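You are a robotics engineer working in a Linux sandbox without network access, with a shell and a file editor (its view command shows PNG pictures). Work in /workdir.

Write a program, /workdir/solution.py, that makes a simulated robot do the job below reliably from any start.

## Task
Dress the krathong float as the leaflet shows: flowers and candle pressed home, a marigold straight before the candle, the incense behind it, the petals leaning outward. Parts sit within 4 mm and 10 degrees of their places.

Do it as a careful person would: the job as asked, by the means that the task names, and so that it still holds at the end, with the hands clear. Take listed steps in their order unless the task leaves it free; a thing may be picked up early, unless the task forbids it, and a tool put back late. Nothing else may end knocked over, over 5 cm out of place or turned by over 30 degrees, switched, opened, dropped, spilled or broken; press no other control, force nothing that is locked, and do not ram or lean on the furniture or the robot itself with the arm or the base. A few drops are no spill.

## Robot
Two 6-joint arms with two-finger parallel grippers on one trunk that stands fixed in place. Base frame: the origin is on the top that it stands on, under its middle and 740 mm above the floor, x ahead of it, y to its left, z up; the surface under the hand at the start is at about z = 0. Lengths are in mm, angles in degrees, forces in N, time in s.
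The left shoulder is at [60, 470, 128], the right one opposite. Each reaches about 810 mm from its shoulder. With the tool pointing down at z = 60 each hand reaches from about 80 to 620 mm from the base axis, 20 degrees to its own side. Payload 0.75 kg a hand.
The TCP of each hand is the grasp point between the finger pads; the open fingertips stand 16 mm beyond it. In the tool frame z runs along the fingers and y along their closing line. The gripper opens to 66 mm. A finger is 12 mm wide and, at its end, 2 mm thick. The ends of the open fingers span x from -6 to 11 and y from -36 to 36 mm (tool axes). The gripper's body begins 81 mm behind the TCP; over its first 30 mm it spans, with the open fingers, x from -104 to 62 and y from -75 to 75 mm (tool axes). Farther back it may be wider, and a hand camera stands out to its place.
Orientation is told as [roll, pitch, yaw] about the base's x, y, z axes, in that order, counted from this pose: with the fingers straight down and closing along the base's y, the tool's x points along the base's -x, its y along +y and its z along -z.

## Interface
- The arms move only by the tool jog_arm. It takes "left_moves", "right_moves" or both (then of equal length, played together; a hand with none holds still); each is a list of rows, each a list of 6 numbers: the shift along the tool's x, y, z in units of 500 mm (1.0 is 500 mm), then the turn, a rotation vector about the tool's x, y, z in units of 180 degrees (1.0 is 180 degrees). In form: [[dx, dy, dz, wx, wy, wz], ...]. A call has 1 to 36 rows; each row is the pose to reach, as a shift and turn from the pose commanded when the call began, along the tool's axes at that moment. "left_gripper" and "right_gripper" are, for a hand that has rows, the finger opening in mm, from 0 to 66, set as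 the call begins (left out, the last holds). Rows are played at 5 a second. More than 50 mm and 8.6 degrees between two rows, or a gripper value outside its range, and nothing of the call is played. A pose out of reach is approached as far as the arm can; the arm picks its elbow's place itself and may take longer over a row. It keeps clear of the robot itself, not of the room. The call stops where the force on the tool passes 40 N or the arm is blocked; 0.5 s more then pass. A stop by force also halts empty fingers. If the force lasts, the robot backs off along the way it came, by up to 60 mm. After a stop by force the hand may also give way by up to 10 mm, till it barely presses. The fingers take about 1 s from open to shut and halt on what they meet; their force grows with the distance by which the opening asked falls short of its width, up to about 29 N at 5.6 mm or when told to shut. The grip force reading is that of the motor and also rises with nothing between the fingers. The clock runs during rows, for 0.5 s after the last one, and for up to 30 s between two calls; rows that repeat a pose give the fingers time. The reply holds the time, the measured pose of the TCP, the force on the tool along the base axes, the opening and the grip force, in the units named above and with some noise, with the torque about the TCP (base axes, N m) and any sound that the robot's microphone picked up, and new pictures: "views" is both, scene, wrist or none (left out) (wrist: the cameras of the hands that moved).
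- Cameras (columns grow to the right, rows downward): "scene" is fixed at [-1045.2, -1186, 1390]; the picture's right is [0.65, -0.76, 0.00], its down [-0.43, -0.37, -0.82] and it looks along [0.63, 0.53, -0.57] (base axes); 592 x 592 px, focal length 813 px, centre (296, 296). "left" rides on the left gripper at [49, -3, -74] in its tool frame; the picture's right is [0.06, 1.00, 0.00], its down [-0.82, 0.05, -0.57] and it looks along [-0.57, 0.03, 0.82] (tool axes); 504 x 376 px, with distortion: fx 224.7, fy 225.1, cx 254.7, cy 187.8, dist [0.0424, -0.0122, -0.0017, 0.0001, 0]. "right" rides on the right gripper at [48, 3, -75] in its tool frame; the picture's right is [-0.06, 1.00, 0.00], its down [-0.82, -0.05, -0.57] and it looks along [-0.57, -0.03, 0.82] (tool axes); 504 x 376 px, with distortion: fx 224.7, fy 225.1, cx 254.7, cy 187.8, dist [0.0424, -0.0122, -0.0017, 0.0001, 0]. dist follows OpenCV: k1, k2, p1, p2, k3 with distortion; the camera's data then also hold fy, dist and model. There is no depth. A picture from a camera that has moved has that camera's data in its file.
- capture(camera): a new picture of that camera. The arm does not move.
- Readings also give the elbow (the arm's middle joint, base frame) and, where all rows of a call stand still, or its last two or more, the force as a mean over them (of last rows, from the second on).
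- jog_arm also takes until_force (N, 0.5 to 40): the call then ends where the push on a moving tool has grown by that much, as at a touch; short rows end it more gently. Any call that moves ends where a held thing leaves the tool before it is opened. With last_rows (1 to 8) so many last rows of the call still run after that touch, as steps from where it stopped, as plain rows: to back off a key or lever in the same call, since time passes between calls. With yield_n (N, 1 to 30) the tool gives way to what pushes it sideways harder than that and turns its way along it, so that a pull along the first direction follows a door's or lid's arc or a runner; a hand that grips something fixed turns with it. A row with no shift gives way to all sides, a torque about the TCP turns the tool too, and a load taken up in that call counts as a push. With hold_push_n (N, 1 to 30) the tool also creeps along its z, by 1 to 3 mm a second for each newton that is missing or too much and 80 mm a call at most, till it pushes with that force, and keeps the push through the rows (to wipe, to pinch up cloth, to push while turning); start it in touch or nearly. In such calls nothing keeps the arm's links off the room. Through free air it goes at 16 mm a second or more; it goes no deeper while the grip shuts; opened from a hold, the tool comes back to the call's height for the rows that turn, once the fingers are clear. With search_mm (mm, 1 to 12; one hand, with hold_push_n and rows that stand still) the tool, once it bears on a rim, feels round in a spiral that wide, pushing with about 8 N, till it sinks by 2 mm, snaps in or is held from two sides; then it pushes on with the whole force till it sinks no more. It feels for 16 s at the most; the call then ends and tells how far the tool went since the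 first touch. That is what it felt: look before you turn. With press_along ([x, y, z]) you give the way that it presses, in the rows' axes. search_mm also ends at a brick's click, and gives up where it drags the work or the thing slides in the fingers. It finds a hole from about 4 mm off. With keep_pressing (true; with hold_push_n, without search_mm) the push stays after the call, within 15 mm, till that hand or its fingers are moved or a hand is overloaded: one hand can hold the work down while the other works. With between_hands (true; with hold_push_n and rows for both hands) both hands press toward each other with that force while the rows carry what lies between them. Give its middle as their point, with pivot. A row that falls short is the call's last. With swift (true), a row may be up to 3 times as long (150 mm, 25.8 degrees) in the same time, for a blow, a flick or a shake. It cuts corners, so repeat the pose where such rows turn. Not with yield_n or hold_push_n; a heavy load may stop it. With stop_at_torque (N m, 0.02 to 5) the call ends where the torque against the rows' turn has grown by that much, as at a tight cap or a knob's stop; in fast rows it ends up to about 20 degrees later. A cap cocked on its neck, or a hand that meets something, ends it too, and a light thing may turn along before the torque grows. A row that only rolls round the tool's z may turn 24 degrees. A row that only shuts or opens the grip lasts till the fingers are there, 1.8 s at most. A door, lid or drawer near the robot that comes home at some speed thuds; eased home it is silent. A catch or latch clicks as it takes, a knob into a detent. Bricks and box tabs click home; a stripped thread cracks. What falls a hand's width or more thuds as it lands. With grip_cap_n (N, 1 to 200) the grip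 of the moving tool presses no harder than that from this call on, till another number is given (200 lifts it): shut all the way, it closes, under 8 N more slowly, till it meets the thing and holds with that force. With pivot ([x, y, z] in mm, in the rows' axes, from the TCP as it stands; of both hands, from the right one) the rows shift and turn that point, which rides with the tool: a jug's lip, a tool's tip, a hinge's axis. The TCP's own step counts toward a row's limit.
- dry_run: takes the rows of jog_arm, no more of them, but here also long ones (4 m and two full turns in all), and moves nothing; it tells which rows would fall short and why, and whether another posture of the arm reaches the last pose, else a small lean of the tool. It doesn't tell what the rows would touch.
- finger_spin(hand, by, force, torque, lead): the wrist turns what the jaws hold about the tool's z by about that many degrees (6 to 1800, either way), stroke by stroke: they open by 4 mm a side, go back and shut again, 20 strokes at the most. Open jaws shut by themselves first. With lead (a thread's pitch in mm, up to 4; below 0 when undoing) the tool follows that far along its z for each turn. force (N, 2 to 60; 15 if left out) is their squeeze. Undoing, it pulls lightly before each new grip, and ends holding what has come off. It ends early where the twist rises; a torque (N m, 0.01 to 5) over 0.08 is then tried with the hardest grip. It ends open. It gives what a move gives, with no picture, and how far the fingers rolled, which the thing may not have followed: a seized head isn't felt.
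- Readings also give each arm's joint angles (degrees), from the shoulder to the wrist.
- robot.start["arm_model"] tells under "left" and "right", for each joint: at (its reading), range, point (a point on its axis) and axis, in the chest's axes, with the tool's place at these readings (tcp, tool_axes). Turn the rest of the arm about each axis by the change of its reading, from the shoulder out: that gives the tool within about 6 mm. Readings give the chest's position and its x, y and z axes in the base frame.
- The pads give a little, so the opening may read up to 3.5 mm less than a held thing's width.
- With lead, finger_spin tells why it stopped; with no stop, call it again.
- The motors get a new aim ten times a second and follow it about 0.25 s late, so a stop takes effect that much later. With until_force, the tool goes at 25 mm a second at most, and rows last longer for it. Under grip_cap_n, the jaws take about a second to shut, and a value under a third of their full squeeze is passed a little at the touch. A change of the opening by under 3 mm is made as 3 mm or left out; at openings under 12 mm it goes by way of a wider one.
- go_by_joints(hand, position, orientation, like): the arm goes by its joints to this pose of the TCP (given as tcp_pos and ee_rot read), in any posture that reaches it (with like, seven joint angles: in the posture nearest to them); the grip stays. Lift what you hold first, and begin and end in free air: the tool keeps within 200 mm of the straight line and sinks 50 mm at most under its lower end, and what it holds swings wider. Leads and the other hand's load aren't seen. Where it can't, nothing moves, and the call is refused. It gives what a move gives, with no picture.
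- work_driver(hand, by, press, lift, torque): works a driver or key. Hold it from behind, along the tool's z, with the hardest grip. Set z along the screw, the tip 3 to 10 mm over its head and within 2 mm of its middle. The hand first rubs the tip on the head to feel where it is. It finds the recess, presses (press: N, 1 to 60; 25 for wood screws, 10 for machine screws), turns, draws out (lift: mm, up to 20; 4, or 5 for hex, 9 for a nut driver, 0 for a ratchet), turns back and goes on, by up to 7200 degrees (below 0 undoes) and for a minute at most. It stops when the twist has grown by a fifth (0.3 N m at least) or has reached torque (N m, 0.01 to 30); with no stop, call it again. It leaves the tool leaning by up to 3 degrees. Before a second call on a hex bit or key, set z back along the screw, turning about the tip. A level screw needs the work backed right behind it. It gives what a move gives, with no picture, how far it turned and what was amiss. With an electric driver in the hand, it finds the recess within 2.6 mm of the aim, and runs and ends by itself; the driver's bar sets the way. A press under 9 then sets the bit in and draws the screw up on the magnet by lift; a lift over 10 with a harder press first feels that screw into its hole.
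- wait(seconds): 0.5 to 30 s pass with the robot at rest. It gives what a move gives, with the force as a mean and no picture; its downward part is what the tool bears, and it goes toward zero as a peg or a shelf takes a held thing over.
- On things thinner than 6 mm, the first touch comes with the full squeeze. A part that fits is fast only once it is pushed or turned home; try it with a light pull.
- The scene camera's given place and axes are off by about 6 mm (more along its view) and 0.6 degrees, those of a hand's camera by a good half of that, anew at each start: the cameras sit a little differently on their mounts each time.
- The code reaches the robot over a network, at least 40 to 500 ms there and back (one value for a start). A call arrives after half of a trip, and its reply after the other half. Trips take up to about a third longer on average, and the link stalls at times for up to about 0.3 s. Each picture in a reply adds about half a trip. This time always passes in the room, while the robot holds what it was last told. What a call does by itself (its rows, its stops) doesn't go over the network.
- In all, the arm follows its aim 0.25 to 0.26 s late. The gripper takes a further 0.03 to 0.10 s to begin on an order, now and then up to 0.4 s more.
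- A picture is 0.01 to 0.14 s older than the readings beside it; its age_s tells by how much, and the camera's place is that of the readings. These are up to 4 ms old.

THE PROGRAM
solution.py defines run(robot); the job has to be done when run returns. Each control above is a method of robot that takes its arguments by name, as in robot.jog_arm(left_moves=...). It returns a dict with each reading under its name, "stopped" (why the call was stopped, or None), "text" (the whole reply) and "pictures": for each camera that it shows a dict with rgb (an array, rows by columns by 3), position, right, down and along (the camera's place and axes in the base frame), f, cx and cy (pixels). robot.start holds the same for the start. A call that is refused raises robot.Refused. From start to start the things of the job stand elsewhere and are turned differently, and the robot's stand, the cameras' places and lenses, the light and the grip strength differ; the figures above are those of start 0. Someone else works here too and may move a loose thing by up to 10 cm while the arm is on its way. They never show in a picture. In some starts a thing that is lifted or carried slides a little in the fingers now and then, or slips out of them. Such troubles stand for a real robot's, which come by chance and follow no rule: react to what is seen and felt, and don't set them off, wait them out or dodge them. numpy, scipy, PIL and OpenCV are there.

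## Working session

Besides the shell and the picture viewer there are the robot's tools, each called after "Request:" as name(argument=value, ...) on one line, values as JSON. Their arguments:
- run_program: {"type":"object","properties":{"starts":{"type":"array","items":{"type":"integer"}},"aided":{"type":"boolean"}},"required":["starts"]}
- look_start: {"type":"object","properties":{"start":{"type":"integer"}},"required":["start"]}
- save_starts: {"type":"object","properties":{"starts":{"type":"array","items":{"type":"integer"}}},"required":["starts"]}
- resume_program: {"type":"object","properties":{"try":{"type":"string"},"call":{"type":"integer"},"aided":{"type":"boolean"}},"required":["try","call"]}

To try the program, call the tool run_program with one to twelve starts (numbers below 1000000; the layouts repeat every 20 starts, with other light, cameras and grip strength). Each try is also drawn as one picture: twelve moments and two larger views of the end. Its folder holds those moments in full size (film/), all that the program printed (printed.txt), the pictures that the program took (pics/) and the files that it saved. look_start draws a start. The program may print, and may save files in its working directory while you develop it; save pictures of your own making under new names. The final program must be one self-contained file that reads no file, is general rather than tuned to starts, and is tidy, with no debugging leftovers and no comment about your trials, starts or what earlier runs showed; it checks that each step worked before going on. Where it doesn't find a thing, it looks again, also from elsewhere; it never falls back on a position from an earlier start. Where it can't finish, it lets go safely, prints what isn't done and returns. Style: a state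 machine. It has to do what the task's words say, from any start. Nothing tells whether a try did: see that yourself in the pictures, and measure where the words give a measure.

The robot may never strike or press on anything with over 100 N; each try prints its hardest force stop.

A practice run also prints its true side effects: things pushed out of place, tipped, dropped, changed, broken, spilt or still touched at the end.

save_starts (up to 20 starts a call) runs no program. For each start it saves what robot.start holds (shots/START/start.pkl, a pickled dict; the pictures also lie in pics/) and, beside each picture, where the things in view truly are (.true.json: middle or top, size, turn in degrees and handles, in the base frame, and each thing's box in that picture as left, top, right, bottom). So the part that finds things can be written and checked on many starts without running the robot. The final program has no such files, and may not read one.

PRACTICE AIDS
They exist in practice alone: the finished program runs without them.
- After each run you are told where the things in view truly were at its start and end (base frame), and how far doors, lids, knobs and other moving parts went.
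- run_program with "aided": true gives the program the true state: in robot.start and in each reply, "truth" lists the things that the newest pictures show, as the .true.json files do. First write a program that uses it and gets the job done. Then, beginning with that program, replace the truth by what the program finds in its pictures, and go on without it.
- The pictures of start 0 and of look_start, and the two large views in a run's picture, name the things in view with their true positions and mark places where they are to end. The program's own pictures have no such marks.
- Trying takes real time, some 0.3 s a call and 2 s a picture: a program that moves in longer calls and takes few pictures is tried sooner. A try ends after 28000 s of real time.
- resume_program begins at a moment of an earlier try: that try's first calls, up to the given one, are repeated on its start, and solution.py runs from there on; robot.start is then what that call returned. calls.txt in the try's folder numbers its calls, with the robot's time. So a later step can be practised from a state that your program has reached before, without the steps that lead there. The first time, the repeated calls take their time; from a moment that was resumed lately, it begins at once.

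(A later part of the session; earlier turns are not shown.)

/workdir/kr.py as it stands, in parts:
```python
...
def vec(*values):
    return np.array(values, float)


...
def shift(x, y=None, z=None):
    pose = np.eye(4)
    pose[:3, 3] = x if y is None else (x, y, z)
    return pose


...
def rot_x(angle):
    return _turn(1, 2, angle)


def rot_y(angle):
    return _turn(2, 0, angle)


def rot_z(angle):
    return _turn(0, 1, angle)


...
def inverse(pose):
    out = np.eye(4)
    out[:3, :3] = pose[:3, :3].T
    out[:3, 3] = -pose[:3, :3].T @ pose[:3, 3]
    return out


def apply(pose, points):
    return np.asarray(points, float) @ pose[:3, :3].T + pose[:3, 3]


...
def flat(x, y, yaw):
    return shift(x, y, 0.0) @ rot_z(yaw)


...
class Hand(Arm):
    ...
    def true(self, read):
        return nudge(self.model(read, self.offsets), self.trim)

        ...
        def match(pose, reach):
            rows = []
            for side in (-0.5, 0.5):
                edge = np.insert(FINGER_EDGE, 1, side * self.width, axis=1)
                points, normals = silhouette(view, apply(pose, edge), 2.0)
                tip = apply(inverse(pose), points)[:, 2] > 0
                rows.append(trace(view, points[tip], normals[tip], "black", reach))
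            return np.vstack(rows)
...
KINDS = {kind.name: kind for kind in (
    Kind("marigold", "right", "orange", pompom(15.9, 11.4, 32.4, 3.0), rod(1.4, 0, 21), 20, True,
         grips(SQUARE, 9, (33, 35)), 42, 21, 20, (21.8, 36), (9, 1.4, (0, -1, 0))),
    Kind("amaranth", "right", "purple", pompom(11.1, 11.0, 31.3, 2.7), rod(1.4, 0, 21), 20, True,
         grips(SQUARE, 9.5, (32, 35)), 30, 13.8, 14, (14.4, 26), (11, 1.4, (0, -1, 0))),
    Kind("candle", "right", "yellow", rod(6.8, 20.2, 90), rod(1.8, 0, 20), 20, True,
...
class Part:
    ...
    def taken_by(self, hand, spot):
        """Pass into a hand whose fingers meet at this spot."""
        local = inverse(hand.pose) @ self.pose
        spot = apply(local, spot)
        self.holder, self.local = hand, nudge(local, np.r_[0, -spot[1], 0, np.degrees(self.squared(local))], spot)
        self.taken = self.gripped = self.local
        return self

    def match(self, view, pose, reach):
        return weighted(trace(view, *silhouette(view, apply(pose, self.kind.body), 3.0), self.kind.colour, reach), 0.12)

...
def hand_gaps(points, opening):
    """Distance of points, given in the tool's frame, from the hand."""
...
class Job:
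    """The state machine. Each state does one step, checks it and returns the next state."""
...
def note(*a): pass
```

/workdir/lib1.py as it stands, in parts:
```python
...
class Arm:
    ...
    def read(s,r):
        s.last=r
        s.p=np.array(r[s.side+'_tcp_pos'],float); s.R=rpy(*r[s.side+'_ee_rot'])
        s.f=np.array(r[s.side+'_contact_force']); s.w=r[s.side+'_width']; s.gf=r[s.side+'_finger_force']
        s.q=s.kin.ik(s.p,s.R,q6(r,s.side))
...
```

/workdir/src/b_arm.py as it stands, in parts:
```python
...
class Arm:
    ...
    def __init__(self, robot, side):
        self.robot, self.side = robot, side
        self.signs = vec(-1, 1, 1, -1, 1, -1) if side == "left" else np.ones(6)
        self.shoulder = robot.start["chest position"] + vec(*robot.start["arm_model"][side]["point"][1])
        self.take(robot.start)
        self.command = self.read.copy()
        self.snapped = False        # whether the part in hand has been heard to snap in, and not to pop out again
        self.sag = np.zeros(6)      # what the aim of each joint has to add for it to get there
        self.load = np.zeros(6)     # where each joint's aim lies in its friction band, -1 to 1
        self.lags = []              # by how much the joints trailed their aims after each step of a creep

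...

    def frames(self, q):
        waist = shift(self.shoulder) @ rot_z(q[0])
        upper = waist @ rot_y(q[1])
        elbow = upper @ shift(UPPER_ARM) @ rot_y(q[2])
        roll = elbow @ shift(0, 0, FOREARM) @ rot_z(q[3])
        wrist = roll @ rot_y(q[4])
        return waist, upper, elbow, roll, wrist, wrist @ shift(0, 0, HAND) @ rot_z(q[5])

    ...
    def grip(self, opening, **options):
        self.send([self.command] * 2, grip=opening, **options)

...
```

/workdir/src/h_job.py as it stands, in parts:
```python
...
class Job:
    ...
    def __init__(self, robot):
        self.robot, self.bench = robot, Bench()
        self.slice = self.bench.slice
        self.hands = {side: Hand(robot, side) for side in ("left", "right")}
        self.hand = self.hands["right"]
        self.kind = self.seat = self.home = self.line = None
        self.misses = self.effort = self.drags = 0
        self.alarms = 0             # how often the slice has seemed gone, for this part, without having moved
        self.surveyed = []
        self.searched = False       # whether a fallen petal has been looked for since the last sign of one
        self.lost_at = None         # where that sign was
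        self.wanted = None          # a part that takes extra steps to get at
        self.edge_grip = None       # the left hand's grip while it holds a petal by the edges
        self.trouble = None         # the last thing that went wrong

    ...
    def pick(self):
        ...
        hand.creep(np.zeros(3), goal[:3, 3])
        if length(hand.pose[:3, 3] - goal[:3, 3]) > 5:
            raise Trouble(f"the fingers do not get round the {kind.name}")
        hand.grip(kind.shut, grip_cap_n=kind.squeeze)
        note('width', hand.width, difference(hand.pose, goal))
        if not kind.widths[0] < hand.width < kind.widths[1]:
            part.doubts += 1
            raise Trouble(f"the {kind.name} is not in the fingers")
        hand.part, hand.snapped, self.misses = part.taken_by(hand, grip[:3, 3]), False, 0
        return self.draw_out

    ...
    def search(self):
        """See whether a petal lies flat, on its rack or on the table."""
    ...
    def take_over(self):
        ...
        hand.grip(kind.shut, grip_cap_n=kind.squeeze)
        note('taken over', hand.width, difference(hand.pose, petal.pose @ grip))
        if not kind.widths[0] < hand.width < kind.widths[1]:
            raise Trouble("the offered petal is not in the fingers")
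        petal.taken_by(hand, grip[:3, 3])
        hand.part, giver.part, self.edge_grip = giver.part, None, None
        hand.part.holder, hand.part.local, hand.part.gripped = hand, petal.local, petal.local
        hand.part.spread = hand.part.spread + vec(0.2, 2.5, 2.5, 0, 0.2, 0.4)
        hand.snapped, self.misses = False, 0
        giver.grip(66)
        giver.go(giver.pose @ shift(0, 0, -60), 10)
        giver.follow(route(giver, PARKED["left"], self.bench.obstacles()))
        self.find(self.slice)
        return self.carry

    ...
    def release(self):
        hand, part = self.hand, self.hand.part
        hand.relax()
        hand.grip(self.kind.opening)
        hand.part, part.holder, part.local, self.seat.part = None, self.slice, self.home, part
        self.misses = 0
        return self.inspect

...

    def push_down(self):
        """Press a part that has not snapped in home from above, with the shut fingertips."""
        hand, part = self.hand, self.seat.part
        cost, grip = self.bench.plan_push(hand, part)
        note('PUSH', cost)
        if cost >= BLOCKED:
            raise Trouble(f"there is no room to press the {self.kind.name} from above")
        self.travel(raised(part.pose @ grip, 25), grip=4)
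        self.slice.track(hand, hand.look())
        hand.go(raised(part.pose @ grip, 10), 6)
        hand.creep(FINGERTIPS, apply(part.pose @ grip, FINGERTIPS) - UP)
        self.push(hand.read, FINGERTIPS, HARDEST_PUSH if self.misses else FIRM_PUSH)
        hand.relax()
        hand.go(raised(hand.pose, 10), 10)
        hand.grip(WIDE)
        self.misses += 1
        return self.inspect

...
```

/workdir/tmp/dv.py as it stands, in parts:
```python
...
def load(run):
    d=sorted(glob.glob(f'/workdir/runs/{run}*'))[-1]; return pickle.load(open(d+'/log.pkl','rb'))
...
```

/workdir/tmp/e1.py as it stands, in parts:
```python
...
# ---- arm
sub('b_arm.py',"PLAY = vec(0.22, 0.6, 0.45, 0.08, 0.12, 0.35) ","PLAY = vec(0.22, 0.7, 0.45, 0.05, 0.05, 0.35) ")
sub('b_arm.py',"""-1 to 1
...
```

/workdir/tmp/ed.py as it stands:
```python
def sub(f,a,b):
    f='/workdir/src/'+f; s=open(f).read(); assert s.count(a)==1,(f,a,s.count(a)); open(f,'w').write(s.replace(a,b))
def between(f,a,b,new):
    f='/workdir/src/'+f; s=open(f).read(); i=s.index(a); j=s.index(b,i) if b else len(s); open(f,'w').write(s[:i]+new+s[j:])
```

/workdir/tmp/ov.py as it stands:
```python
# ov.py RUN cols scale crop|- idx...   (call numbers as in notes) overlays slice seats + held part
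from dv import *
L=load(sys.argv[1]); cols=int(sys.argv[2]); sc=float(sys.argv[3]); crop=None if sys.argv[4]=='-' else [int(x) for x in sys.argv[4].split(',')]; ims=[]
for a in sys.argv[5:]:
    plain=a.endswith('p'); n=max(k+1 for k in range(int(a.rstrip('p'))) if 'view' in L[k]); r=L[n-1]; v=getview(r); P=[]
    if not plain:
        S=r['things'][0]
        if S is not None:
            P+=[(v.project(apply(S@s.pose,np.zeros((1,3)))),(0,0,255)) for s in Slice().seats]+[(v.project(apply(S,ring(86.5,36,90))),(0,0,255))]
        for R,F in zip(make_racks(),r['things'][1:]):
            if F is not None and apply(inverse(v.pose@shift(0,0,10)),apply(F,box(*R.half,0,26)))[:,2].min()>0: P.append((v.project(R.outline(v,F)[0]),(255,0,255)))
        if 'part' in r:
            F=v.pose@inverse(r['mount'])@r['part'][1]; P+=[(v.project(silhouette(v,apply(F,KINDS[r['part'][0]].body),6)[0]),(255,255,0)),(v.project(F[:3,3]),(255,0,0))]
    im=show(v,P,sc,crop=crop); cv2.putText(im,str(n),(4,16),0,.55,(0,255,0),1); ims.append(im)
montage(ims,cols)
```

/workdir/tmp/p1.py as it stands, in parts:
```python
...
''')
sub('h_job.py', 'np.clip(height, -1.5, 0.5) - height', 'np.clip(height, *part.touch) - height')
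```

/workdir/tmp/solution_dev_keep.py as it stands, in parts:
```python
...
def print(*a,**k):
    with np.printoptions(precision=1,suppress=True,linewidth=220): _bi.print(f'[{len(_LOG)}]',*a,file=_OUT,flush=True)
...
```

```bash
cd /workdir/tmp && cat ../src/g_plan.py
```

```text
# ---------------------------------------------------------------- keeping clear

HAND_BOXES = np.array([[[0, 0, -93.5], [31, 78, 18.5]],         # middle and half size of the fingers' rail,
                       [[48, 0, -97.5], [18, 18, 27.5]],        # the camera,
                       [[-59, 0, -127.5], [59, 45, 32.5]],      # the motor
                       [[0, 0, -185.0], [35, 40, 70.0]]])       # and the wrist
HAND_CORNERS = np.vstack([box(*half[:2], -half[2], half[2]) + middle for middle, half in HAND_BOXES])
POLE = np.vstack([ring(52 if height < 150 else 35, height, 20) for height in range(10, 420, 18)])
FOOT = np.vstack([ring(100 if height < 90 else 60, height, 60) for height in (40, 60, 80, 105, 130)])   # of an arm
WIDE = 28.0             # the least opening with which it goes round a part
BLOCKED = 10.0          # the cost of a way from which on it is not taken
RACK_SHIFT = 30.0       # by how much a rack may be drawn out of its place
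REACH_LIMITS = {"right": 545.0, "left": 430.0}      # of the slice's middle from the working shoulder


def outside(excess):
    """Distance from a box, given by how far a point exceeds its half sizes."""
    return np.linalg.norm(np.maximum(excess, 0), axis=-1) + np.minimum(excess.max(axis=-1), 0)


def hand_gaps(points, opening):
    """Distance of points, given in the tool's frame, from the hand."""
    x, y, z = points.T
    back = np.clip(16 - z, 0, 96)
    thick = 1 + 0.16 * back
    finger = np.c_[np.abs(x - 2) - 5.5 - 0.3 * back, np.abs(np.abs(y) - opening / 2 - thick) - thick,
                   np.abs(z + 32) - 48]
    return np.minimum(outside(finger), outside(np.abs(points - HAND_BOXES[:, :1]) - HAND_BOXES[:, 1:]).min(axis=0))


def forearm_gap(hand, pose):
    """The room between the robot's pole and an arm that reaches past it."""
    arm = (pose[:3, 3] - HAND * pose[:3, 2] - hand.shoulder)[:2]
    return length(hand.shoulder[:2] + arm * np.clip(-hand.shoulder[:2] @ arm / (arm @ arm), 0, 1)) - 68


class Obstacles:
    """Groups of points that a hand has to keep clear of; the room behind them counts less."""

    def __init__(self, groups, backdrop):
        groups = groups + [backdrop]
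        self.points, self.count = np.vstack(groups), len(groups)
        self.group = np.repeat(np.arange(len(groups)), [len(group) for group in groups])

    def gaps(self, pose, opening, part=None):
        """The gap to each group and to the table, of the hand and of a part that it holds."""
        local = apply(inverse(pose), self.points)
        near = np.linalg.norm(local - vec(-10, 0, -60), axis=1) < 230
        found = hand_gaps(local[near], opening)
        lowest = np.vstack([HAND_CORNERS, box(5.5, opening / 2 + 2, 16, 16) + vec(2, 0, 0)])
        if part:
            low, high = np.minimum(part.kind.body.min(axis=0), 0), part.kind.body.max(axis=0)
            around = apply(inverse(part.local), local[near])
            found = np.minimum(found, outside(np.abs(around - (low + high) / 2) - (high - low) / 2))
            lowest = np.vstack([lowest, part.local[:3, 3]])
        gaps = np.full(self.count, 99.0)
        np.minimum.at(gaps, self.group[near], found)
        gaps[-1] = 5 + gaps[-1] / 4
        return np.r_[gaps, apply(pose, lowest)[:, 2].min()]

    def hidden(self, eye, point):
        """From 0 to 1, how nearly something stands in the line of sight to a point on the slice."""
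        offsets = self.points[self.points[:, 2] > SLICE_TOP + 2] - point
        way = unit(eye - point)
        along = np.clip(offsets @ way, 0, length(eye - point))
        return float(ramp(np.linalg.norm(offsets - along[:, None] * way, axis=1).min(), 7, 3))

    def cost(self, hand, poses, opening):
        """How cramped and awkward a straight way through these poses is."""
        reads = [hand.reading_for(pose) for pose in poses]
        joints = np.array([hand.solve(read) for read in reads])
        margin = min((joints - JOINT_LOW).min(), (JOINT_HIGH - joints).min(), joints[:, 4].min() - 12)
        if margin < 2:
            return 99.0 - margin
        gaps = np.min([np.r_[self.gaps(pose, opening), forearm_gap(hand, pose)] for pose in poses], axis=0)
        foot = hand_gaps(apply(inverse(reads[0]), FOOT + hand.shoulder * vec(1, 1, 0)), opening).min()
        return float((np.maximum(1 - gaps / 10, 0) ** 2).sum() + 5 * np.maximum(-gaps, 0).sum()
                     + 2.0 * ramp(foot, 35, 17) ** 2 + BLOCKED * (foot < 17)
                     + 0.3 * ramp(margin, 20, 0) ** 2 + 0.4 * ramp(joints[:, 4].min(), 45, 10) ** 2
                     + 2.0 * ramp(joints[:, 2].min(), 55, 24) ** 2 + 0.1 * (np.abs(joints[:, 3]).max() / 90) ** 2)


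def within_reach(hand, pose):
    """The pose, leant outward and drawn toward the shoulder as far as wrist and elbow need."""
    inward = unit((hand.shoulder - pose[:3, 3]) * vec(1, 1, 0))
    for _ in range(100):
        joints = hand.solve(pose)
        if joints[4] > JOINT_HIGH[4] - 3:
            pose = nudge(pose, np.r_[0, 0, 0, 2 * np.cross(UP, inward)])
        elif joints[2] < JOINT_LOW[2] + 4:
            pose = shift(8 * inward) @ pose
        else:
            break
    return pose


def route(hand, goal, obstacles):
    """Read poses to a true one: up, across and down, by the lowest way that is clear."""
    start, goal, opening = hand.read, hand.reading_for(goal), max(hand.width, 20)
    best = (-np.inf, None)
    for rise in (0, 15, 30, 50, 75, 100, 140, 190):
        height = max(start[2, 3], goal[2, 3]) + rise
        first, last = (within_reach(hand, raised(pose, height - pose[2, 3])) for pose in (start, goal))
        back = unit(np.cross(UP, last[:3, 3] - first[:3, 3]))
        for detour in (0, 60, -60):
            middle = hand.straight(first, last, 30)
            middle = [within_reach(hand, shift(back * detour * np.sin(np.pi * (k + 1) / len(middle))) @ pose)
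                      for k, pose in enumerate(middle)]
            if min(hand.margin(pose) for pose in middle) < 0:
                continue
            gap = min(obstacles.gaps(hand.true(pose), opening, hand.part)[:-2].min() for pose in middle)
            merit = min(gap, 18) - rise / 100 - abs(detour) / 20
            if merit > best[0]:
                best = (merit, hand.straight(start, first, 25) + middle + hand.straight(last, goal, 25) + [goal])
            if gap >= 18:
                return best[1]
    if best[0] < 0:
        raise Trouble(f"there is no clear way for the {hand.side} hand")
    return best[1]


def viewpoint(hand, target, height, turn, lean, obstacles):
    """A clear pose from which the hand's camera sees a point between and below the fingers."""
    options = []
    for rise, share in ((0, 1), (0, 0.7), (0, 0.4), (0, 0), (35, 1), (35, 0), (70, 0)):
        yaw = heading(target - hand.shoulder) + turn * share
        for slant in range(lean, 50, 5):
            pose = hand_pose(vec(0, 0, height + rise), yaw, slant)
            eye = (pose @ hand.mount)[:3, 3]
            seen = eye + rot_z(yaw)[:3, 0] * (eye[2] - target[2]) * np.tan(np.radians(slant + 18))
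            pose = shift((target - seen) * vec(1, 1, 0)) @ pose
            if hand.solve(pose)[2] > JOINT_LOW[2] + 10:
                break
        pose = within_reach(hand, pose)
        gap = obstacles.gaps(pose, hand.width, hand.part)[:-2].min()
        options.append((min(gap, forearm_gap(hand, pose), hand.margin(pose) * 4, 14), pose))
    return max(options, key=lambda option: option[0])[1]


class Bench:
    """What is known of the things on the table, and the plans that follow from it."""

    def __init__(self):
        self.slice, self.racks = Slice(), make_racks()
        self.parts = [part for rack in self.racks for part in rack.parts]
        for rack in self.racks:
            rack.neighbours = [other for other in self.racks if other is not rack]

    def obstacles(self, without=()):
        groups, backdrop = [POLE], [np.zeros((0, 3))]
        for thing in (self.slice, *self.racks):
            if thing.pose is not None:
                points = apply(thing.pose, thing.surface)
                foot = max(points[:, 0].max() + 12, 470)
                backdrop.append(np.array([[foot + 0.4 * z, thing.pose[1, 3] + y, z]
                                          for y in range(-160, 161, 20) for z in range(10, 280, 20)]))
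                groups += [points] * (thing not in without)
        groups += [apply(part.pose, part.kind.body[::1 + len(part.kind.body) // 100]) for part in self.parts
                   if part not in without and isinstance(part.holder, Thing) and part.holder.pose is not None]
        return Obstacles(groups, np.vstack(backdrop))

    def open_seats(self, hand, kind):
        """The empty seats for a kind of part, in the order in which they are best filled.

        Petal slots that the other hand can reach are left to the last, since it sets the petals that have fallen.
        """
        seats = [seat for seat in self.slice.seats if seat.kind == kind.name]
        shoulder = hand.shoulder * vec(1, -1 if kind.name == "petal" else 1, 1)
        far_first = sorted(seats, key=lambda seat: -length((self.slice.pose @ seat.pose)[:3, 3] - shoulder))
        if kind.name == "incense" and len(seats) == 3:
            far_first = seats if far_first.index(seats[0]) < far_first.index(seats[2]) else seats[::-1]
        return [seat for seat in far_first if not seat.part]

    def plan_place(self, hand, part, local, seats):
        """The cost, the seat and the part's pose in the slice that suit a part held like this."""
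        kind, obstacles, options = part.kind, self.obstacles([part]), []
        for rank, seat in enumerate(seats):
            for yaw in [0] if kind.name == "petal" else range(0, 360, 8):
                home = seat.home @ rot_z(yaw)
                pose = self.slice.pose @ home @ inverse(local)
                cost = obstacles.cost(hand, [pose, raised(pose, kind.depth + 30)], kind.opening)
                cost += 2 * obstacles.hidden((raised(pose, kind.depth + 3) @ hand.mount)[:3, 3],
                                             (self.slice.pose @ seat.pose)[:3, 3])
                cost += 0.3 * sum(length(difference(home, other)) < 19 for other in part.missed)
                options.append((cost + 1.5 * rank, seat, home))
            if min(option[0] for option in options) < 1.5 * (rank + 1):
                break
        return min(options, key=lambda option: option[0])

    def plan_pick(self, hand, parts):
        """The cost, the part and the tool's pose on it that are easiest both to take and to set."""
        options, placing, seats = [], {}, self.open_seats(hand, parts[0].kind)
        for part in parts:
            obstacles = self.obstacles([part])
            for toll, grip in part.kind.grips:
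                pose, slant = part.pose @ grip, tuple(np.round(grip[2, :3], 2))
                cost = obstacles.cost(hand, [pose, part.backed(pose, 25), part.hover(grip)],
                                      max(part.kind.opening, WIDE))
                if cost < BLOCKED and slant not in placing:
                    placing[slant] = self.plan_place(hand, part, inverse(grip), seats)[0]
                toll += 3 * part.doubts + sum(length(difference(grip, other)) < 20 for other in part.tried) / 2
                options.append((toll + cost + placing.get(slant, 0), part, grip))
        return min(options, key=lambda option: option[0])

    def plan_edge_grip(self, hand, petal):
        """The cost, a level frame on a lying petal, and the tool's pose in it with the fingertips at its edges."""
        blade, obstacles = petal.pose @ BLADE, self.obstacles([petal, petal.rack])
        frame = shift(apply(blade, 10 * UP)[:2].tolist() + [petal.holder.top]) @ rot_z(heading(blade[:, 2]))
        grips = [hand_pose(np.zeros(3), yaw) @ shift(-2, 0, -13.7) for yaw in (0, 180)]
        return min(((obstacles.cost(hand, [raised(frame @ grip, 4), raised(frame @ grip, 70)], 66), frame, grip)
                    for grip in grips), key=lambda option: option[0])

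    def plan_rest(self, hand):
        """The tool's pose in which the held part lies lowest on a clear spot of the table."""
        part, obstacles, options = hand.part, self.obstacles(), []
        points = apply(part.local, np.vstack([part.kind.body, part.kind.stem]))
        for x in range(180, 441, 65):
            for y in np.sign(hand.shoulder[1]) * np.arange(0, 481, 80):
                for lean, roll in ((0, 0), (35, 0), (-35, 0), (0, 45), (0, -45)):
                    pose = hand_pose(vec(x, y, 0), heading(vec(x, y, 0) - hand.shoulder), lean) @ rot_x(roll)
                    pose = raised(pose, 2 - apply(pose, points)[:, 2].min())
                    cramped = ramp(obstacles.gaps(pose, 66, part)[:-1].min(), 60, 0)
                    options.append((obstacles.cost(hand, [pose, raised(pose, 40)], 66) + 3 * cramped
                                    + apply(pose, points)[:, 2].mean() / 20, pose))
        return min(options, key=lambda option: option[0])[1]

    def plan_push(self, hand, part):
        """The cost and the tool's pose on a part for pressing on its top with the fingertips."""
        obstacles, options = self.obstacles([part]), []
        for yaw in range(0, 360, 20):
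            for lean in (0, 15, 30):
                grip = hand_pose(part.kind.body[:, 2].max() * UP, yaw, lean) @ shift(-FINGERTIPS)
                pose = part.pose @ grip
                options.append((obstacles.cost(hand, [pose, raised(pose, 25)], 4) + lean / 50, grip))
        return min(options, key=lambda option: option[0])

    def rack_gap(self, places):
        """The room between the slice, at each of these places, and the nearest rack."""
        return np.min([outside(np.abs(apply(inverse(rack.pose), places)[..., :2]) - rack.half)
                       for rack in self.racks], axis=0) - SLICE_RADIUS

    def station(self, hand):
        """A place within easy reach of the hand to which the slice can be drawn in a straight line."""
        here = self.slice.pose[:3, 3]
        places = np.array([[x, y, 0.0] for x in range(150, 400, 5) for y in range(-100, 300, 5)])
        ways = self.rack_gap(here + (places - here) * np.linspace(0.15, 1, 12)[:, None, None])
        reach = np.linalg.norm((places - hand.shoulder)[:, :2], axis=1) - REACH_LIMITS[hand.side]
        cost = (np.maximum(reach + 30, 0) + 2 * np.maximum(reach - 40, 0)
                + 2 * np.maximum(245 - np.linalg.norm(places, axis=1), 0)
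                + 0.7 * np.maximum(45 - ways[-1], 0) + 20 * np.maximum(min(22, self.rack_gap(here)) - ways.min(0), 0)
                + 0.05 * np.linalg.norm(places - here, axis=1))
        return places[cost.argmin()]

    def clear_of_shoulder(self, hand, part):
        """The way that takes a rack, hardly out of its place, and this part of it away from the hand's shoulder."""
        rack = part.rack

        def merit(way):
            gap = outside(np.abs(apply(inverse(rack.pose), self.slice.pose[:3, 3] - way)[:2]) - rack.half)
            return length((part.pose[:3, 3] + way - hand.shoulder)[:2]) + 2 * min(gap - SLICE_RADIUS - 20, 0)
        return max(ring(RACK_SHIFT, 0, 24) + (rack.origin - rack.pose)[:3, 3], key=merit)

    def plan_drag(self, hand, thing, way):
        """The cost and the tool's pose on a thing for drawing it along a way with the fingertips."""
        obstacles, options = self.obstacles([thing]), []
        still = self.obstacles([thing] + [part for part in self.parts if part.holder is thing])
        for spot in thing.handles:
            trailing = 0.5 - 0.5 * unit(way) @ unit(thing.pose[:3, :3] @ spot * vec(1, 1, 0))
            for yaw in range(0, 360, 30):
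                for lean in (0, 18, 36):
                    grip = hand_pose(spot, yaw, lean) @ shift(-2, 0, -16)
                    grip = raised(grip, 5.5 * np.sin(np.radians(lean)))
                    pose = thing.pose @ grip
                    cost = obstacles.cost(hand, [pose, raised(pose, 40)], 12)
                    if cost < BLOCKED:
                        cost += still.cost(hand, [shift(way * t) @ pose for t in (0.5, 1.15)], 12)
                    options.append((cost + 2 * trailing + lean / 100, grip))
        return min(options, key=lambda option: option[0])
```

```bash
cd /workdir/tmp && python ov.py 074_start164 2 1 - 372 380 ; grep -E "place cost" ../runs/074_start164/notes.txt | sed -n 9,16p; python - <<'EOF'
from dv import *
L=load('074_start164')
for k in (377,378): print(L[k]['text'][-300:])
EOF
```

```text
(376, 1008, 3)
[265] place cost 0.8 seat 7 [ 56.6  31.5  80.5  37.8  60.2 -85.9]
[290] place cost 0.01 seat 8 [ 65.3  27.   81.2  26.4  47.9 -51.3]
[318] place cost 0.05 seat 11 [ 81.3  37.4  57.9 -25.3  68.8  60.7]
[353] place cost 1.24 seat 10 [ 63.1  42.1  49.5  26.8  76.2 -67.6]
[389] place cost 0.11 seat 9 [ 61.6  39.2  55.   27.5  74.3 -69.9]
[447] place cost 0.0 seat 14 [-48.5  -5.4 123.3  -8.5  54.5 -39.6]
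[469] place cost 0.0 seat 13 [-43.1   9.5 104.3 -11.6  66.1  11.4]
[492] place cost 0.0 seat 15 [-68.1  -9.2 127.5   5.9  52.4  68.5]
.8
right_finger_force: 0.1
right_joint angles: [63.4, 42.2, 0.0, 54.3, 24.5, 69.7, -68.9]
right_elbow: [170.0, -249.8, 310.1]
right joints allow a turn about the tool's z of: [240.0, -100.0]
chest position: [0.0, -0.1, 127.9]
chest axes: [[1.0, 0.0, 0.0], [0.0, 1.0, 0.0], [0.0, 0.0, 1.0]]
heard: pop
8
right_finger_force: 0.0
right_joint angles: [63.4, 41.3, 0.0, 46.5, 23.6, 77.9, -65.4]
right_elbow: [169.0, -252.9, 313.8]
right joints allow a turn about the tool's z of: [240.0, -110.0]
chest position: [0.0, -0.1, 127.9]
chest axes: [[1.0, 0.0, 0.0], [0.0, 1.0, 0.0], [0.0, 0.0, 1.0]]
heard: snap
```

View /workdir/tmp/a.jpg

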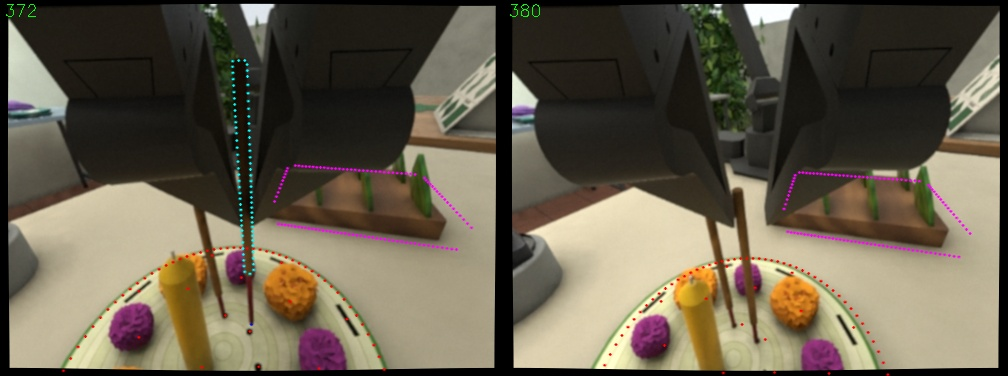

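```bash
cd /workdir/tmp && cat dv.py | head -40; grep -n "class Slice" -A32 ../src/f_things.py; grep -h "incense pick cost" -A12 ../runs/07[245]_*/notes.txt | grep -E "incense pick cost|place cost" | awk '/pick cost/{h=$NF} /place cost/{print h, $4, $6}' | sort | awk '{k=$1" seat"$3; n[k]++; s[k]+=$2; if($2>m[k])m[k]=$2} END{for(k in n) print k,n[k],s[k]/n[k],m[k]}' | sort
```

```text
import sys,pickle,glob,numpy as np
sys.path.insert(0,'/workdir')
from kr import *
np.set_printoptions(precision=1,suppress=True,linewidth=220)
def load(run):
    d=sorted(glob.glob(f'/workdir/runs/{run}*'))[-1]; return pickle.load(open(d+'/log.pkl','rb'))
def getview(r):
    p=list(r['pictures'].values())[0]; v=View(p,r['view'].copy(),r['white']); return v
def topdown(v,F,hx,hy,sc=2.5):
    a,b=np.meshgrid(np.arange(-hx,hx,1/sc),np.arange(hy,-hy,-1/sc)); X=apply(F,np.stack([a,b,0*a],-1))
    return np.clip(cv2.remap(v.raw,v.project(X).astype(np.float32),None,cv2.INTER_CUBIC),0,255).astype(np.uint8)[...,::-1].copy()
def show(v,pts=(),sc=2,col=(0,255,255),crop=None,gamma=1):
    im=cv2.resize((255*np.clip(v.raw/255,0,1)**gamma).astype(np.uint8)[...,::-1].copy(),None,fx=sc,fy=sc,interpolation=cv2.INTER_CUBIC)
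    for P,c in pts:
        for p in np.reshape(P,(-1,2)):
            if np.abs(p).max()<5000: cv2.circle(im,tuple(np.round(((p+.5)*sc-.5)*16).astype(int).tolist()),12,c,-1,cv2.LINE_AA,4)
    im=im[::-1,::-1]
    if crop: im=im[int(crop[1]*sc):int(crop[3]*sc),int(crop[0]*sc):int(crop[2]*sc)]
    return im.copy()
def montage(ims,cols,name='/workdir/tmp/a.jpg'):
    h=max(i.shape[0] for i in ims); w=max(i.shape[1] for i in ims)
    M=np.zeros((h*((len(ims)+cols-1)//cols),w*cols,3),np.uint8)
    for k,i in enumerate(ims): M[k//cols*h:k//cols*h+i.shape[0],k%cols*w:k%cols*w+i.shape[1]]=i
    cv2.imwrite(name,M); print(M.shape)
def wrap(a): return (a+180.)%360.-180.
88:class Slice(Thing):
89-    """The banana trunk slice. The candle's front is toward its -y."""
90-
91-    name, top, yaws = "slice", SLICE_TOP, [0.0]
92-    handles = ring(77, SLICE_TOP, 8)        # where fingertips may press on it to draw it
93-    surface = np.vstack([ring(radius, SLICE_TOP, int(0.8 * radius)) for radius in np.arange(9.0, 90.0, 8.0)]
94-                        + [ring(SLICE_RADIUS, height, 60) for height in (12, 24)])
95-
96-    def __init__(self):
97-        self.seats = [Seat(("marigold", "amaranth")[k % 2], rot_z(45 * k) @ shift(53, 0, 0)) for k in range(8)]
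98-        self.seats += [Seat("candle", shift(0, -13, 0))]
99-        self.seats += [Seat("incense", shift(x, y, 0)) for x, y in ((18, 12), (0, 19), (-18, 12))]
100-        self.seats += [Seat("petal", rot_z(22.5 + 45 * k) @ shift(79, 0, 0)) for k in range(8)]
101-
102-    def distance(self, points):
103-        return np.linalg.norm(points[..., :2], axis=-1) - SLICE_RADIUS
104-
105-    def score(self, view):
106-        cream = view.mask("cream")
107-        return cream - 0.6 * view.mask("cloth") * (1 - cream) - view.mask("wood")
108-
109-    def parts(self):
110-        return [seat.part for seat in self.seats if seat.part]
111-
112-    def free(self, view, pose):
113-        """A mask of what shows past the hand and the parts that stand in the slice."""
114-        return view.free_of([apply(pose @ part.local, part.kind.body) for part in self.parts()])
115-
116-    def rim(self, view, pose, free):
117-        points, normals = silhouette(view, apply(pose, ring(SLICE_RADIUS - 2.5, SLICE_TOP, 90)), 5)
118-        shown = view.in_sight(points, free)
119-        return points[shown], normals[shown]
120-
109.16 seat11 1 0 
91.12 seat10 37 0.142432 1.24
91.12 seat11 35 0.0182857 0.08
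91.12 seat9 35 0.0737143 0.51
```

```bash
cd /workdir/tmp && cat > cg.py <<'EOF'
# cg.py RUNGLOB : model gap between the hand and the candle at each incense release
from dv import *
import sys
def arr(s): return np.array(s.split(),float)
def readpose(r,side='right'):
    roll,pitch,yaw=r[side+'_ee_rot']; return shift(np.array(r[side+'_tcp_pos'],float))@rot_z(yaw)@rot_y(pitch)@rot_x(roll)@rot_y(180)
for pat in sys.argv[1:]:
  for d in sorted(glob.glob(f'/workdir/runs/{pat}*')):
    name=d.split('/')[-1]; L=load(name); kind=None; out=[]
    for l in open(d+'/notes.txt').read().splitlines():
        m=re.match(r'\[(\d+)\] (.*)',l)
        if not m: continue
        n,t=int(m[1]),m[2]
        if 'pick cost' in t: kind=t.split()[0]
        if t.startswith('place cost'): cost=float(t.split()[2]); seat=int(t.split()[4])
        if t.startswith('slice ['): mm=re.match(r'slice \[(.*?)\] (\S+)',t); S=flat(*arr(mm[1]),float(mm[2])); sn=n
        if t=='== inspect' and kind=='incense':
            r=L[sn-1]; H=r['view']@inverse(r['mount']); k=sn-2
            while 'right_tcp_pos' not in L[k]: k-=1
            P=H@inverse(readpose(L[k]))@readpose(L[n-1])
            tip=apply(P@inverse(H)@H@r['part'][1],np.zeros(3)); hole=apply(S,vec(*((18,12),(0,19),(-18,12))[seat-9],14))
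            S2=shift((tip-hole)*vec(1,1,0))@S
            C=apply(S2@shift(0,-13,16),KINDS['candle'].body); loc=apply(inverse(P),C); g=hand_gaps(loc,15)
            out.append('s%d c%.2f gap %.1f at%s dz %.1f%s'%(seat,cost,g.min(),np.round(loc[g.argmin()]),tip[2]-14,' POP' if 'pop' in L[n-1]['text'] else ''))
    print(name,' | '.join(out))
EOF
python cg.py 072_start164 074 075 2>&1 | cut -c1-230
```

```text
072_start164 s11 c0.80 gap -0.8 at[ 14. -18. -12.] dz -1.6 POP
074_start101 s9 c0.01 gap 10.3 at[-13.  -9.  19.] dz -0.7 | s10 c0.01 gap 7.5 at[-11. -21.   1.] dz -1.2 | s11 c0.02 gap 3.9 at[ -7. -17.   4.] dz 2.7
074_start102 s9 c0.01 gap 12.1 at[ -9. -18.  22.] dz -1.0 | s10 c0.03 gap 9.5 at[ -7. -23.   3.] dz 1.1 | s11 c0.05 gap 6.6 at[ -5. -22.  -2.] dz -0.6
074_start103 s9 c0.01 gap 8.3 at[-13. -16.   8.] dz 0.1 | s10 c0.03 gap 8.9 at[ -8. -24.  -2.] dz -3.6 | s11 c0.02 gap 2.6 at[ -4. -18.  -2.] dz -0.5
074_start105 s11 c0.00 gap 9.9 at[-11.  13.  22.] dz 0.6 | s10 c0.01 gap 9.4 at[-6. 24. -0.] dz 0.2 | s9 c0.51 gap 11.3 at[-13.  12.  20.] dz -0.2
074_start106 s9 c0.01 gap 6.6 at[ -9. -21.   1.] dz -0.8 | s10 c0.02 gap 6.0 at[ -7. -21.  -0.] dz 0.1 | s11 c0.02 gap 5.4 at[ -5. -20.  -1.] dz -1.1
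074_start107 s11 c0.00 gap 10.9 at[-11.  16.  22.] dz 0.1 | s10 c0.01 gap 6.8 at[-9. 20.  3.] dz 1.1 | s9 c0.03 gap 5.9 at[-10.  20.   0.] dz -1.9
074_start108 s11 c0.00 gap 7.2 at[-13.  18.   4.] dz 0.6 | s10 c0.02 gap 7.1 at[-5. 22. -1.] dz -0.2 | s9 c0.46 gap 7.7 at[-14.  16.   6.] dz 0.8
074_start109 s9 c0.05 gap 11.4 at[  3. -27.  -3.] dz -0.5 | s10 c0.01 gap 10.8 at[ -7. -25.  -0.] dz -1.6 | s11 c0.03 gap 10.4 at[ -5. -25.  -0.] dz -0.8
074_start123 s9 c0.01 gap 9.4 at[-14. -18.   7.] dz -2.1 | s10 c0.02 gap 7.2 at[ -7. -22.  -1.] dz 0.1 | s11 c0.01 gap 5.5 at[ -5. -20.   0.] dz -0.9
074_start163 s9 c0.01 gap 8.0 at[-14. -19.   3.] dz -1.4 | s10 c0.01 gap 5.1 at[ -7. -20.  -1.] dz 0.1 | s11 c0.02 gap 5.1 at[ -1. -20.  -0.] dz 3.8
074_start164 s11 c0.05 gap 5.4 at[  8. -22.  -8.] dz -0.5 | s10 c1.24 gap 2.5 at[ 12.  21. -12.] dz -2.7 POP | s9 c0.11 gap 9.4 at[-5. 25. -4.] dz -2.5
Traceback (most recent call last):
  File "/workdir/tmp/cg.py", line 21, in <module>
    tip=apply(P@inverse(H)@H@r['part'][1],np.zeros(3)); hole=apply(S,vec(*((18,12),(0,19),(-18,12))[seat-9],14))
                                                                          ~~~~~~~~~~~~~~~~~~~~~~~~~^^^^^^^^
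IndexError: tuple index out of range
```

```bash
cd /workdir/runs && ls | wc -l; grep -l "LOST\|slipped" */notes.txt | while read f; do echo $f $(grep -h -m2 "LOST\|slipped" $f | cut -c1-70 | tr '\n' ' '); done; ls ../*.py ../tmp/x_*.py 2>/dev/null; cat ../build.py
```

```text
275
031_start0/notes.txt [69] LOST [307.3 -27. 189.1]
034_start19/notes.txt [410] LOST [449. 431.9 89.8]
038_start60/notes.txt [305] LOST [235.9 31.7 14. ] [565] LOST [ 160.4 -474.5 2.6]
038_start69/notes.txt [816] LOST [312.7 435.3 2.3] [974] LOST [310.4 431.8 0.7]
043_start76/notes.txt [553] LOST [ 159.2 -471.7 5.3]
043_start80/notes.txt [396] LOST [212.1 350.6 96. ]
064_start702/notes.txt [622] LOST [297.9 439.5 5. ]
069_start719/notes.txt [431] LOST [ 220.8 -476.6 1.9]
070_start129/notes.txt [284] LOST [ 163.3 -480.1 4.2]
072_start164/notes.txt [415] TROUBLE the incense has slipped out False [416] LOST [266.3 71.6 59.2]
../build.py
../devwrap.py
../kr.py
../lib0.py
../lib1.py
../solution.py
../tmp/x_edge.py
../tmp/x_entry.py
../tmp/x_lean.py
../tmp/x_miss.py
../tmp/x_push.py
../tmp/x_rep.py
../tmp/x_stop.py
../tmp/x_stress.py
../vis0.py
import sys,glob,re
# build.py final | dev [extra file]
src=''.join(open(f).read() for f in sorted(glob.glob('/workdir/src/*.py')))
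if sys.argv[1]=='final': open('/workdir/solution.py','w').write(re.sub(r'(?m)^ *note\(.*\n','',src).rstrip()+'\n')
else:
    open('/workdir/kr.py','w').write(src+'\ndef note(*a): pass\n')
    extra=open(sys.argv[2]).read() if len(sys.argv)>2 else ''
    open('/workdir/solution.py','w').write(src+'\n'+extra+'\n'+open('/workdir/devwrap.py').read())
```

```bash
cd /workdir && cat $(find . -name x_entry.py | head -1); sed -n 1,87p src/f_things.py
```

```text
# incense only; many entries per stick with a picture at contact
PATIENCE=400
_k=KINDS.pop('incense'); _rest=dict(KINDS); KINDS.clear(); KINDS['incense']=_k; KINDS.update(_rest)
_oldchoose=Job.choose
def choose(self):
    if sum(bool(s.part) for s in self.slice.seats if s.kind=='incense')>=2: return None
    return _oldchoose(self)
Job.choose=choose
_oldenter=Job.enter
def _contact(self,tag):
    hand=self.hand; v=hand.look(); self.slice.track(hand,v)
    tip=trace_pin(v,hand.part.pose,*self.kind.pin); yaw=heading(-hand.pose[:,0]); on=None
    if tip is not None:
        ray=v.pose[:3,:3]@np.r_[(tip-v.centre)/v.focal,1]; eye=v.pose[:3,3]
        on=apply(rot_z(-yaw),eye+ray*(SLICE_TOP-eye[2])/ray[2]-self.mouth())
    note(tag,'est',apply(rot_z(-yaw),self.offset()),'on',on,'F',hand.force,'rel',round(float((yaw-hand.joints[0]+180)%360-180)))
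def enter(self):
    hand=self.hand; part=hand.part; part.count=getattr(part,'count',0)+1
    self.misses=0
    nxt=_oldenter(self)
    if part.count>10: return nxt
    if nxt==self.back_off:
        _contact(self,'CONTACT')
        h=self.offset()[2]
        for k in range(3):
            hand.lean_on(2.5); note('MORE',self.offset(),hand.force)
            if self.offset()[2]<h-2.5: break
        _contact(self,'AFTER')
    else: _contact(self,'INSIDE')
    hand.relax(); hand.go(raised(hand.pose,26-self.offset()[2]),6,touching=True)
    part.missed+= [self.home]*3
    if part.count%2==0: return self.carry
    self.sight()
    return self.align
Job.enter=enter
# ---------------------------------------------------------------- the slice and the racks

SLICE_RADIUS, SLICE_TOP, RACK_TOP = 89.0, 36.0, 26.0
HEAD_WEIGHT, RIM_WEIGHT, SLOT_WEIGHT, HOLE_WEIGHT = 0.02, 0.15, 0.4, 10.0
GRID_STEP, GRID_CORNER, GRID_SIZE = 3.0, vec(-30.0, -620.0), (230, 420)


def plan_view(views, score, height):
    """The views' scores laid out on a level plane, as seen from above."""
    cells = np.stack(np.meshgrid(*map(np.arange, GRID_SIZE), indexing="ij"), -1) * GRID_STEP + GRID_CORNER
    points = np.dstack([cells, np.full(GRID_SIZE, height)])
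    total, seen = np.zeros(GRID_SIZE, np.float32), np.zeros(GRID_SIZE, np.float32)
    for view in views:
        pixels = view.project(points).astype(np.float32)
        steep = (view.pose[2, 3] - height) / np.linalg.norm(points - view.pose[:3, 3], axis=2)
        weight = view.shows(pixels) * ramp(steep, 0.3, 0.8) * cv2.remap(1 - view.mask("black"), pixels, None, 1)
        total += weight * cv2.remap(score(view), pixels, None, 1)
        seen += weight
    return total / np.maximum(seen, 0.5)


class Thing:
    """Something loose that stands flat on the table."""

    pose, neighbours = None, ()
    margins, least = (8, 26), 0.15      # the band round it that should not have its colours, and the score to beat

    def covers(self, point):
        return self.pose is not None and self.distance(apply(inverse(self.pose), point)) < 0

    def candidates(self, views, count=3):
        """The poses at which the thing's footprint best covers its colours."""
        chart = plan_view(views, self.score, self.top)
        cells = (np.stack(np.mgrid[-55:56, -55:56], -1) * GRID_STEP).reshape(-1, 2)
        scores = []
        for yaw in self.yaws:
            gap = self.distance(apply(rot_z(-yaw), np.c_[cells, np.zeros(len(cells))])).reshape(111, 111)
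            stamp = (gap < -2) - 0.7 * ((gap > self.margins[0]) & (gap < self.margins[1]))
            scores.append(cv2.filter2D(chart, -1, stamp / (gap < -2).sum(), borderType=cv2.BORDER_CONSTANT))
        best, yaws = np.max(scores, axis=0), np.argmax(scores, axis=0)
        for _ in range(count):
            cell = np.unravel_index(best.argmax(), best.shape)
            if best[cell] > self.least:
                yield flat(*(GRID_CORNER + GRID_STEP * vec(*cell)), self.yaws[yaws[cell]])
            cv2.circle(best, (int(cell[1]), int(cell[0])), 12, -9.0, -1)

    def fit(self, hand, view, guess, slack, reaches, match=None):
        spread = vec(slack, slack, view.doubt[0], view.doubt[1], view.doubt[1], slack / 2)
        return Fit(view, guess, lambda pose, reach: (match or self.match)(view, pose, reach), spread, reaches,
                   shift(hand.true(view.read)[:3, 3]))

    def track(self, hand, view):
        """Find the thing in a new view, where it was or wherever it has been moved to."""
        if self.pose is not None:
            for slack, reaches in ((3.0, (6, 3, 2)), (8.0, (20, 10, 4, 2))):
                if self.accept(hand, view, self.settle(hand, view, self.pose, slack, reaches)):
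                    return True
        for rough in self.candidates([view]):
            guess = self.refine(hand, view, rough)
            if guess is not None and self.accept(hand, view, self.settle(hand, view, guess, 10.0, (12, 6, 3, 2))):
                return True
        return False

    def settle(self, hand, view, guess, slack, reaches):
        return self.fit(hand, view, guess, slack, reaches)

    def stayed(self, fit):
        return self.pose is not None and length(difference(fit.pose, self.pose)) < 8

    def accept(self, hand, view, fit):
        if not self.agrees(view, fit) or any(other.covers(fit.pose[:3, 3]) for other in self.neighbours):
            return False
        self.pose = hand.level(view, fit.pose)
        note(self.name, self.pose[:2, 3], round(heading(self.pose[:, 0]), 1), 'trim', hand.trim[2:5], 'n', fit.count, 'doubt', fit.doubt.round(2).tolist())
        return True


class Seat:
    """A hole or slot in the slice; its x points outward, and it takes one kind of part."""

    def __init__(self, kind, pose):
        self.kind, self.pose, self.part = kind, raised(pose, SLICE_TOP), None
        self.doubtful = False       # whether its part was left without proof that it is home
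        mouth = box(1.7, 10.55, 0, 0)[[0, 2, 6, 4]] if kind == "petal" else ring(2.32, 0)
        self.mouth, self.home = apply(self.pose, mouth), self.pose @ shift(0, 0, -KINDS[kind].depth)
```

```bash
cd /workdir/tmp && cat > p3.py <<'EOF'
from ed import *
sub('b_arm.py', '''        self.snapped = False        # whether the part in hand has been heard to snap in, and not to pop out again
''', '''        self.snaps = 0              # the parts heard to snap in since the last check, less those heard to pop out
        self.popped_at = None       # the pose at the last pop
''')
sub('b_arm.py', '''        self.snapped = (self.snapped or "snap" in self.reply["text"]) and not re.search(r"\\bpop\\b", self.reply["text"])
''', '''        self.listen()
''')
sub('b_arm.py', '''    def frames(self, q):
''', '''    def listen(self):
        sounds = re.findall(r"\\b(snap|pop)\\b", self.reply["text"])
        self.snaps += sounds.count("snap") - sounds.count("pop")
        if "pop" in sounds:
            self.popped_at = self.read

    @property
    def snapped(self):
        return self.snaps > 0

    def frames(self, q):
''')
sub('h_job.py', 'hand.part, hand.snapped, self.misses = part.taken_by(hand, grip[:3, 3]), False, 0', 'hand.part, self.misses = part.taken_by(hand, grip[:3, 3]), 0')
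sub('h_job.py', '        hand.snapped, self.misses = False, 0\n        giver.grip(66)', '        self.misses = 0\n        giver.grip(66)')
sub('h_job.py', '''        self.alarms = 0
        wanted = {seat''', '''        loosened, self.hand.snaps, self.alarms = self.hand.snaps < 0, 0, 0
        if loosened:
            return self.refasten
        wanted = {seat''')
sub('h_job.py', '''    def push_down(self):
''', '''    def refasten(self):
        """A pop has told that the hand has worked a part loose; that is the one which was nearest to it."""
        hand = self.hand
        tool = inverse(hand.true(hand.popped_at))
        self.seat = min((seat for seat in self.slice.seats if seat.part and seat.part.kind.snaps),
                        key=lambda seat: hand_gaps(apply(tool @ seat.part.pose, seat.part.kind.body), 15).min())
        self.kind, self.seat.doubtful, self.misses = self.seat.part.kind, True, 0
        return self.push_down

    def push_down(self):
''')
EOF
python p3.py; grep -n "snapped" ../src/*.py | cut -c1-140; python - <<'EOF'
from dv import *
import glob,collections
C=collections.Counter()
for d in sorted(glob.glob('/workdir/runs/07[245]*'))+sorted(glob.glob('/workdir/runs/06[7-9]*'))+sorted(glob.glob('/workdir/runs/07[01]*')):
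    try: L=load(d.split('/')[-1])
    except Exception: continue
    for r in L:
        for m in re.findall(r'heard: .*',r.get('text','')): C[m]+=1
print(C)
EOF
```

```text
../src/b_arm.py:46:    def snapped(self):
../src/h_job.py:182:                if hand.snapped or enough():
../src/h_job.py:187:                note('press', force, difference(hand.read, line), hand.force, hand.snapped, hand.part and self.offset()[
../src/h_job.py:479:        if hand.snapped:
../src/h_job.py:502:            if (pushed_back or self.offset()[2] > -depth / 2) and not hand.snapped:
../src/h_job.py:554:        if self.kind.snaps and not hand.snapped:
../src/h_job.py:571:        """Press a part that has not snapped in home from above, with the shut fingertips."""
../src/h_job.py:592:        if hand.holds() and hand.snapped:
Counter({'heard: snap': 404, 'heard: pop': 6, 'heard: thud': 2, 'heard: thud, thud, thud, thud': 2})
```

```bash
cd /workdir && cat > tmp/x_pop.py <<'EOF'
# one marigold row only skipped: candle left unpressed, a pop is faked at the last stick's release
for _n in ('marigold','amaranth'):
    _k=KINDS.pop(_n); KINDS[_n]=_k
_k=KINDS.pop('petal'); KINDS['petal']=_k
_oldchoose=Job.choose; _oldpress=Job.press; _oldrelease=Job.release
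def choose(self):
    if self.hand.snaps>=0 and sum(bool(s.part) for s in self.slice.seats if s.kind=='incense')>=3:
        note('END',[s.doubtful for s in self.slice.seats if s.part]); return None
    return _oldchoose(self)
def press(self):
    if self.kind.name=='candle' and not self.hand.snapped:
        self.hand.snaps=1; self.faked=True; return self.release
    return _oldpress(self)
def release(self):
    nxt=_oldrelease(self)
    if self.kind.name=='incense' and sum(bool(s.part) for s in self.slice.seats if s.kind=='incense')>=3:
        self.hand.snaps-=1; self.hand.popped_at=self.hand.read
    return nxt
Job.choose,Job.press,Job.release=choose,press,release
EOF
python build.py dev tmp/x_pop.py
```

```text
(no output)
```

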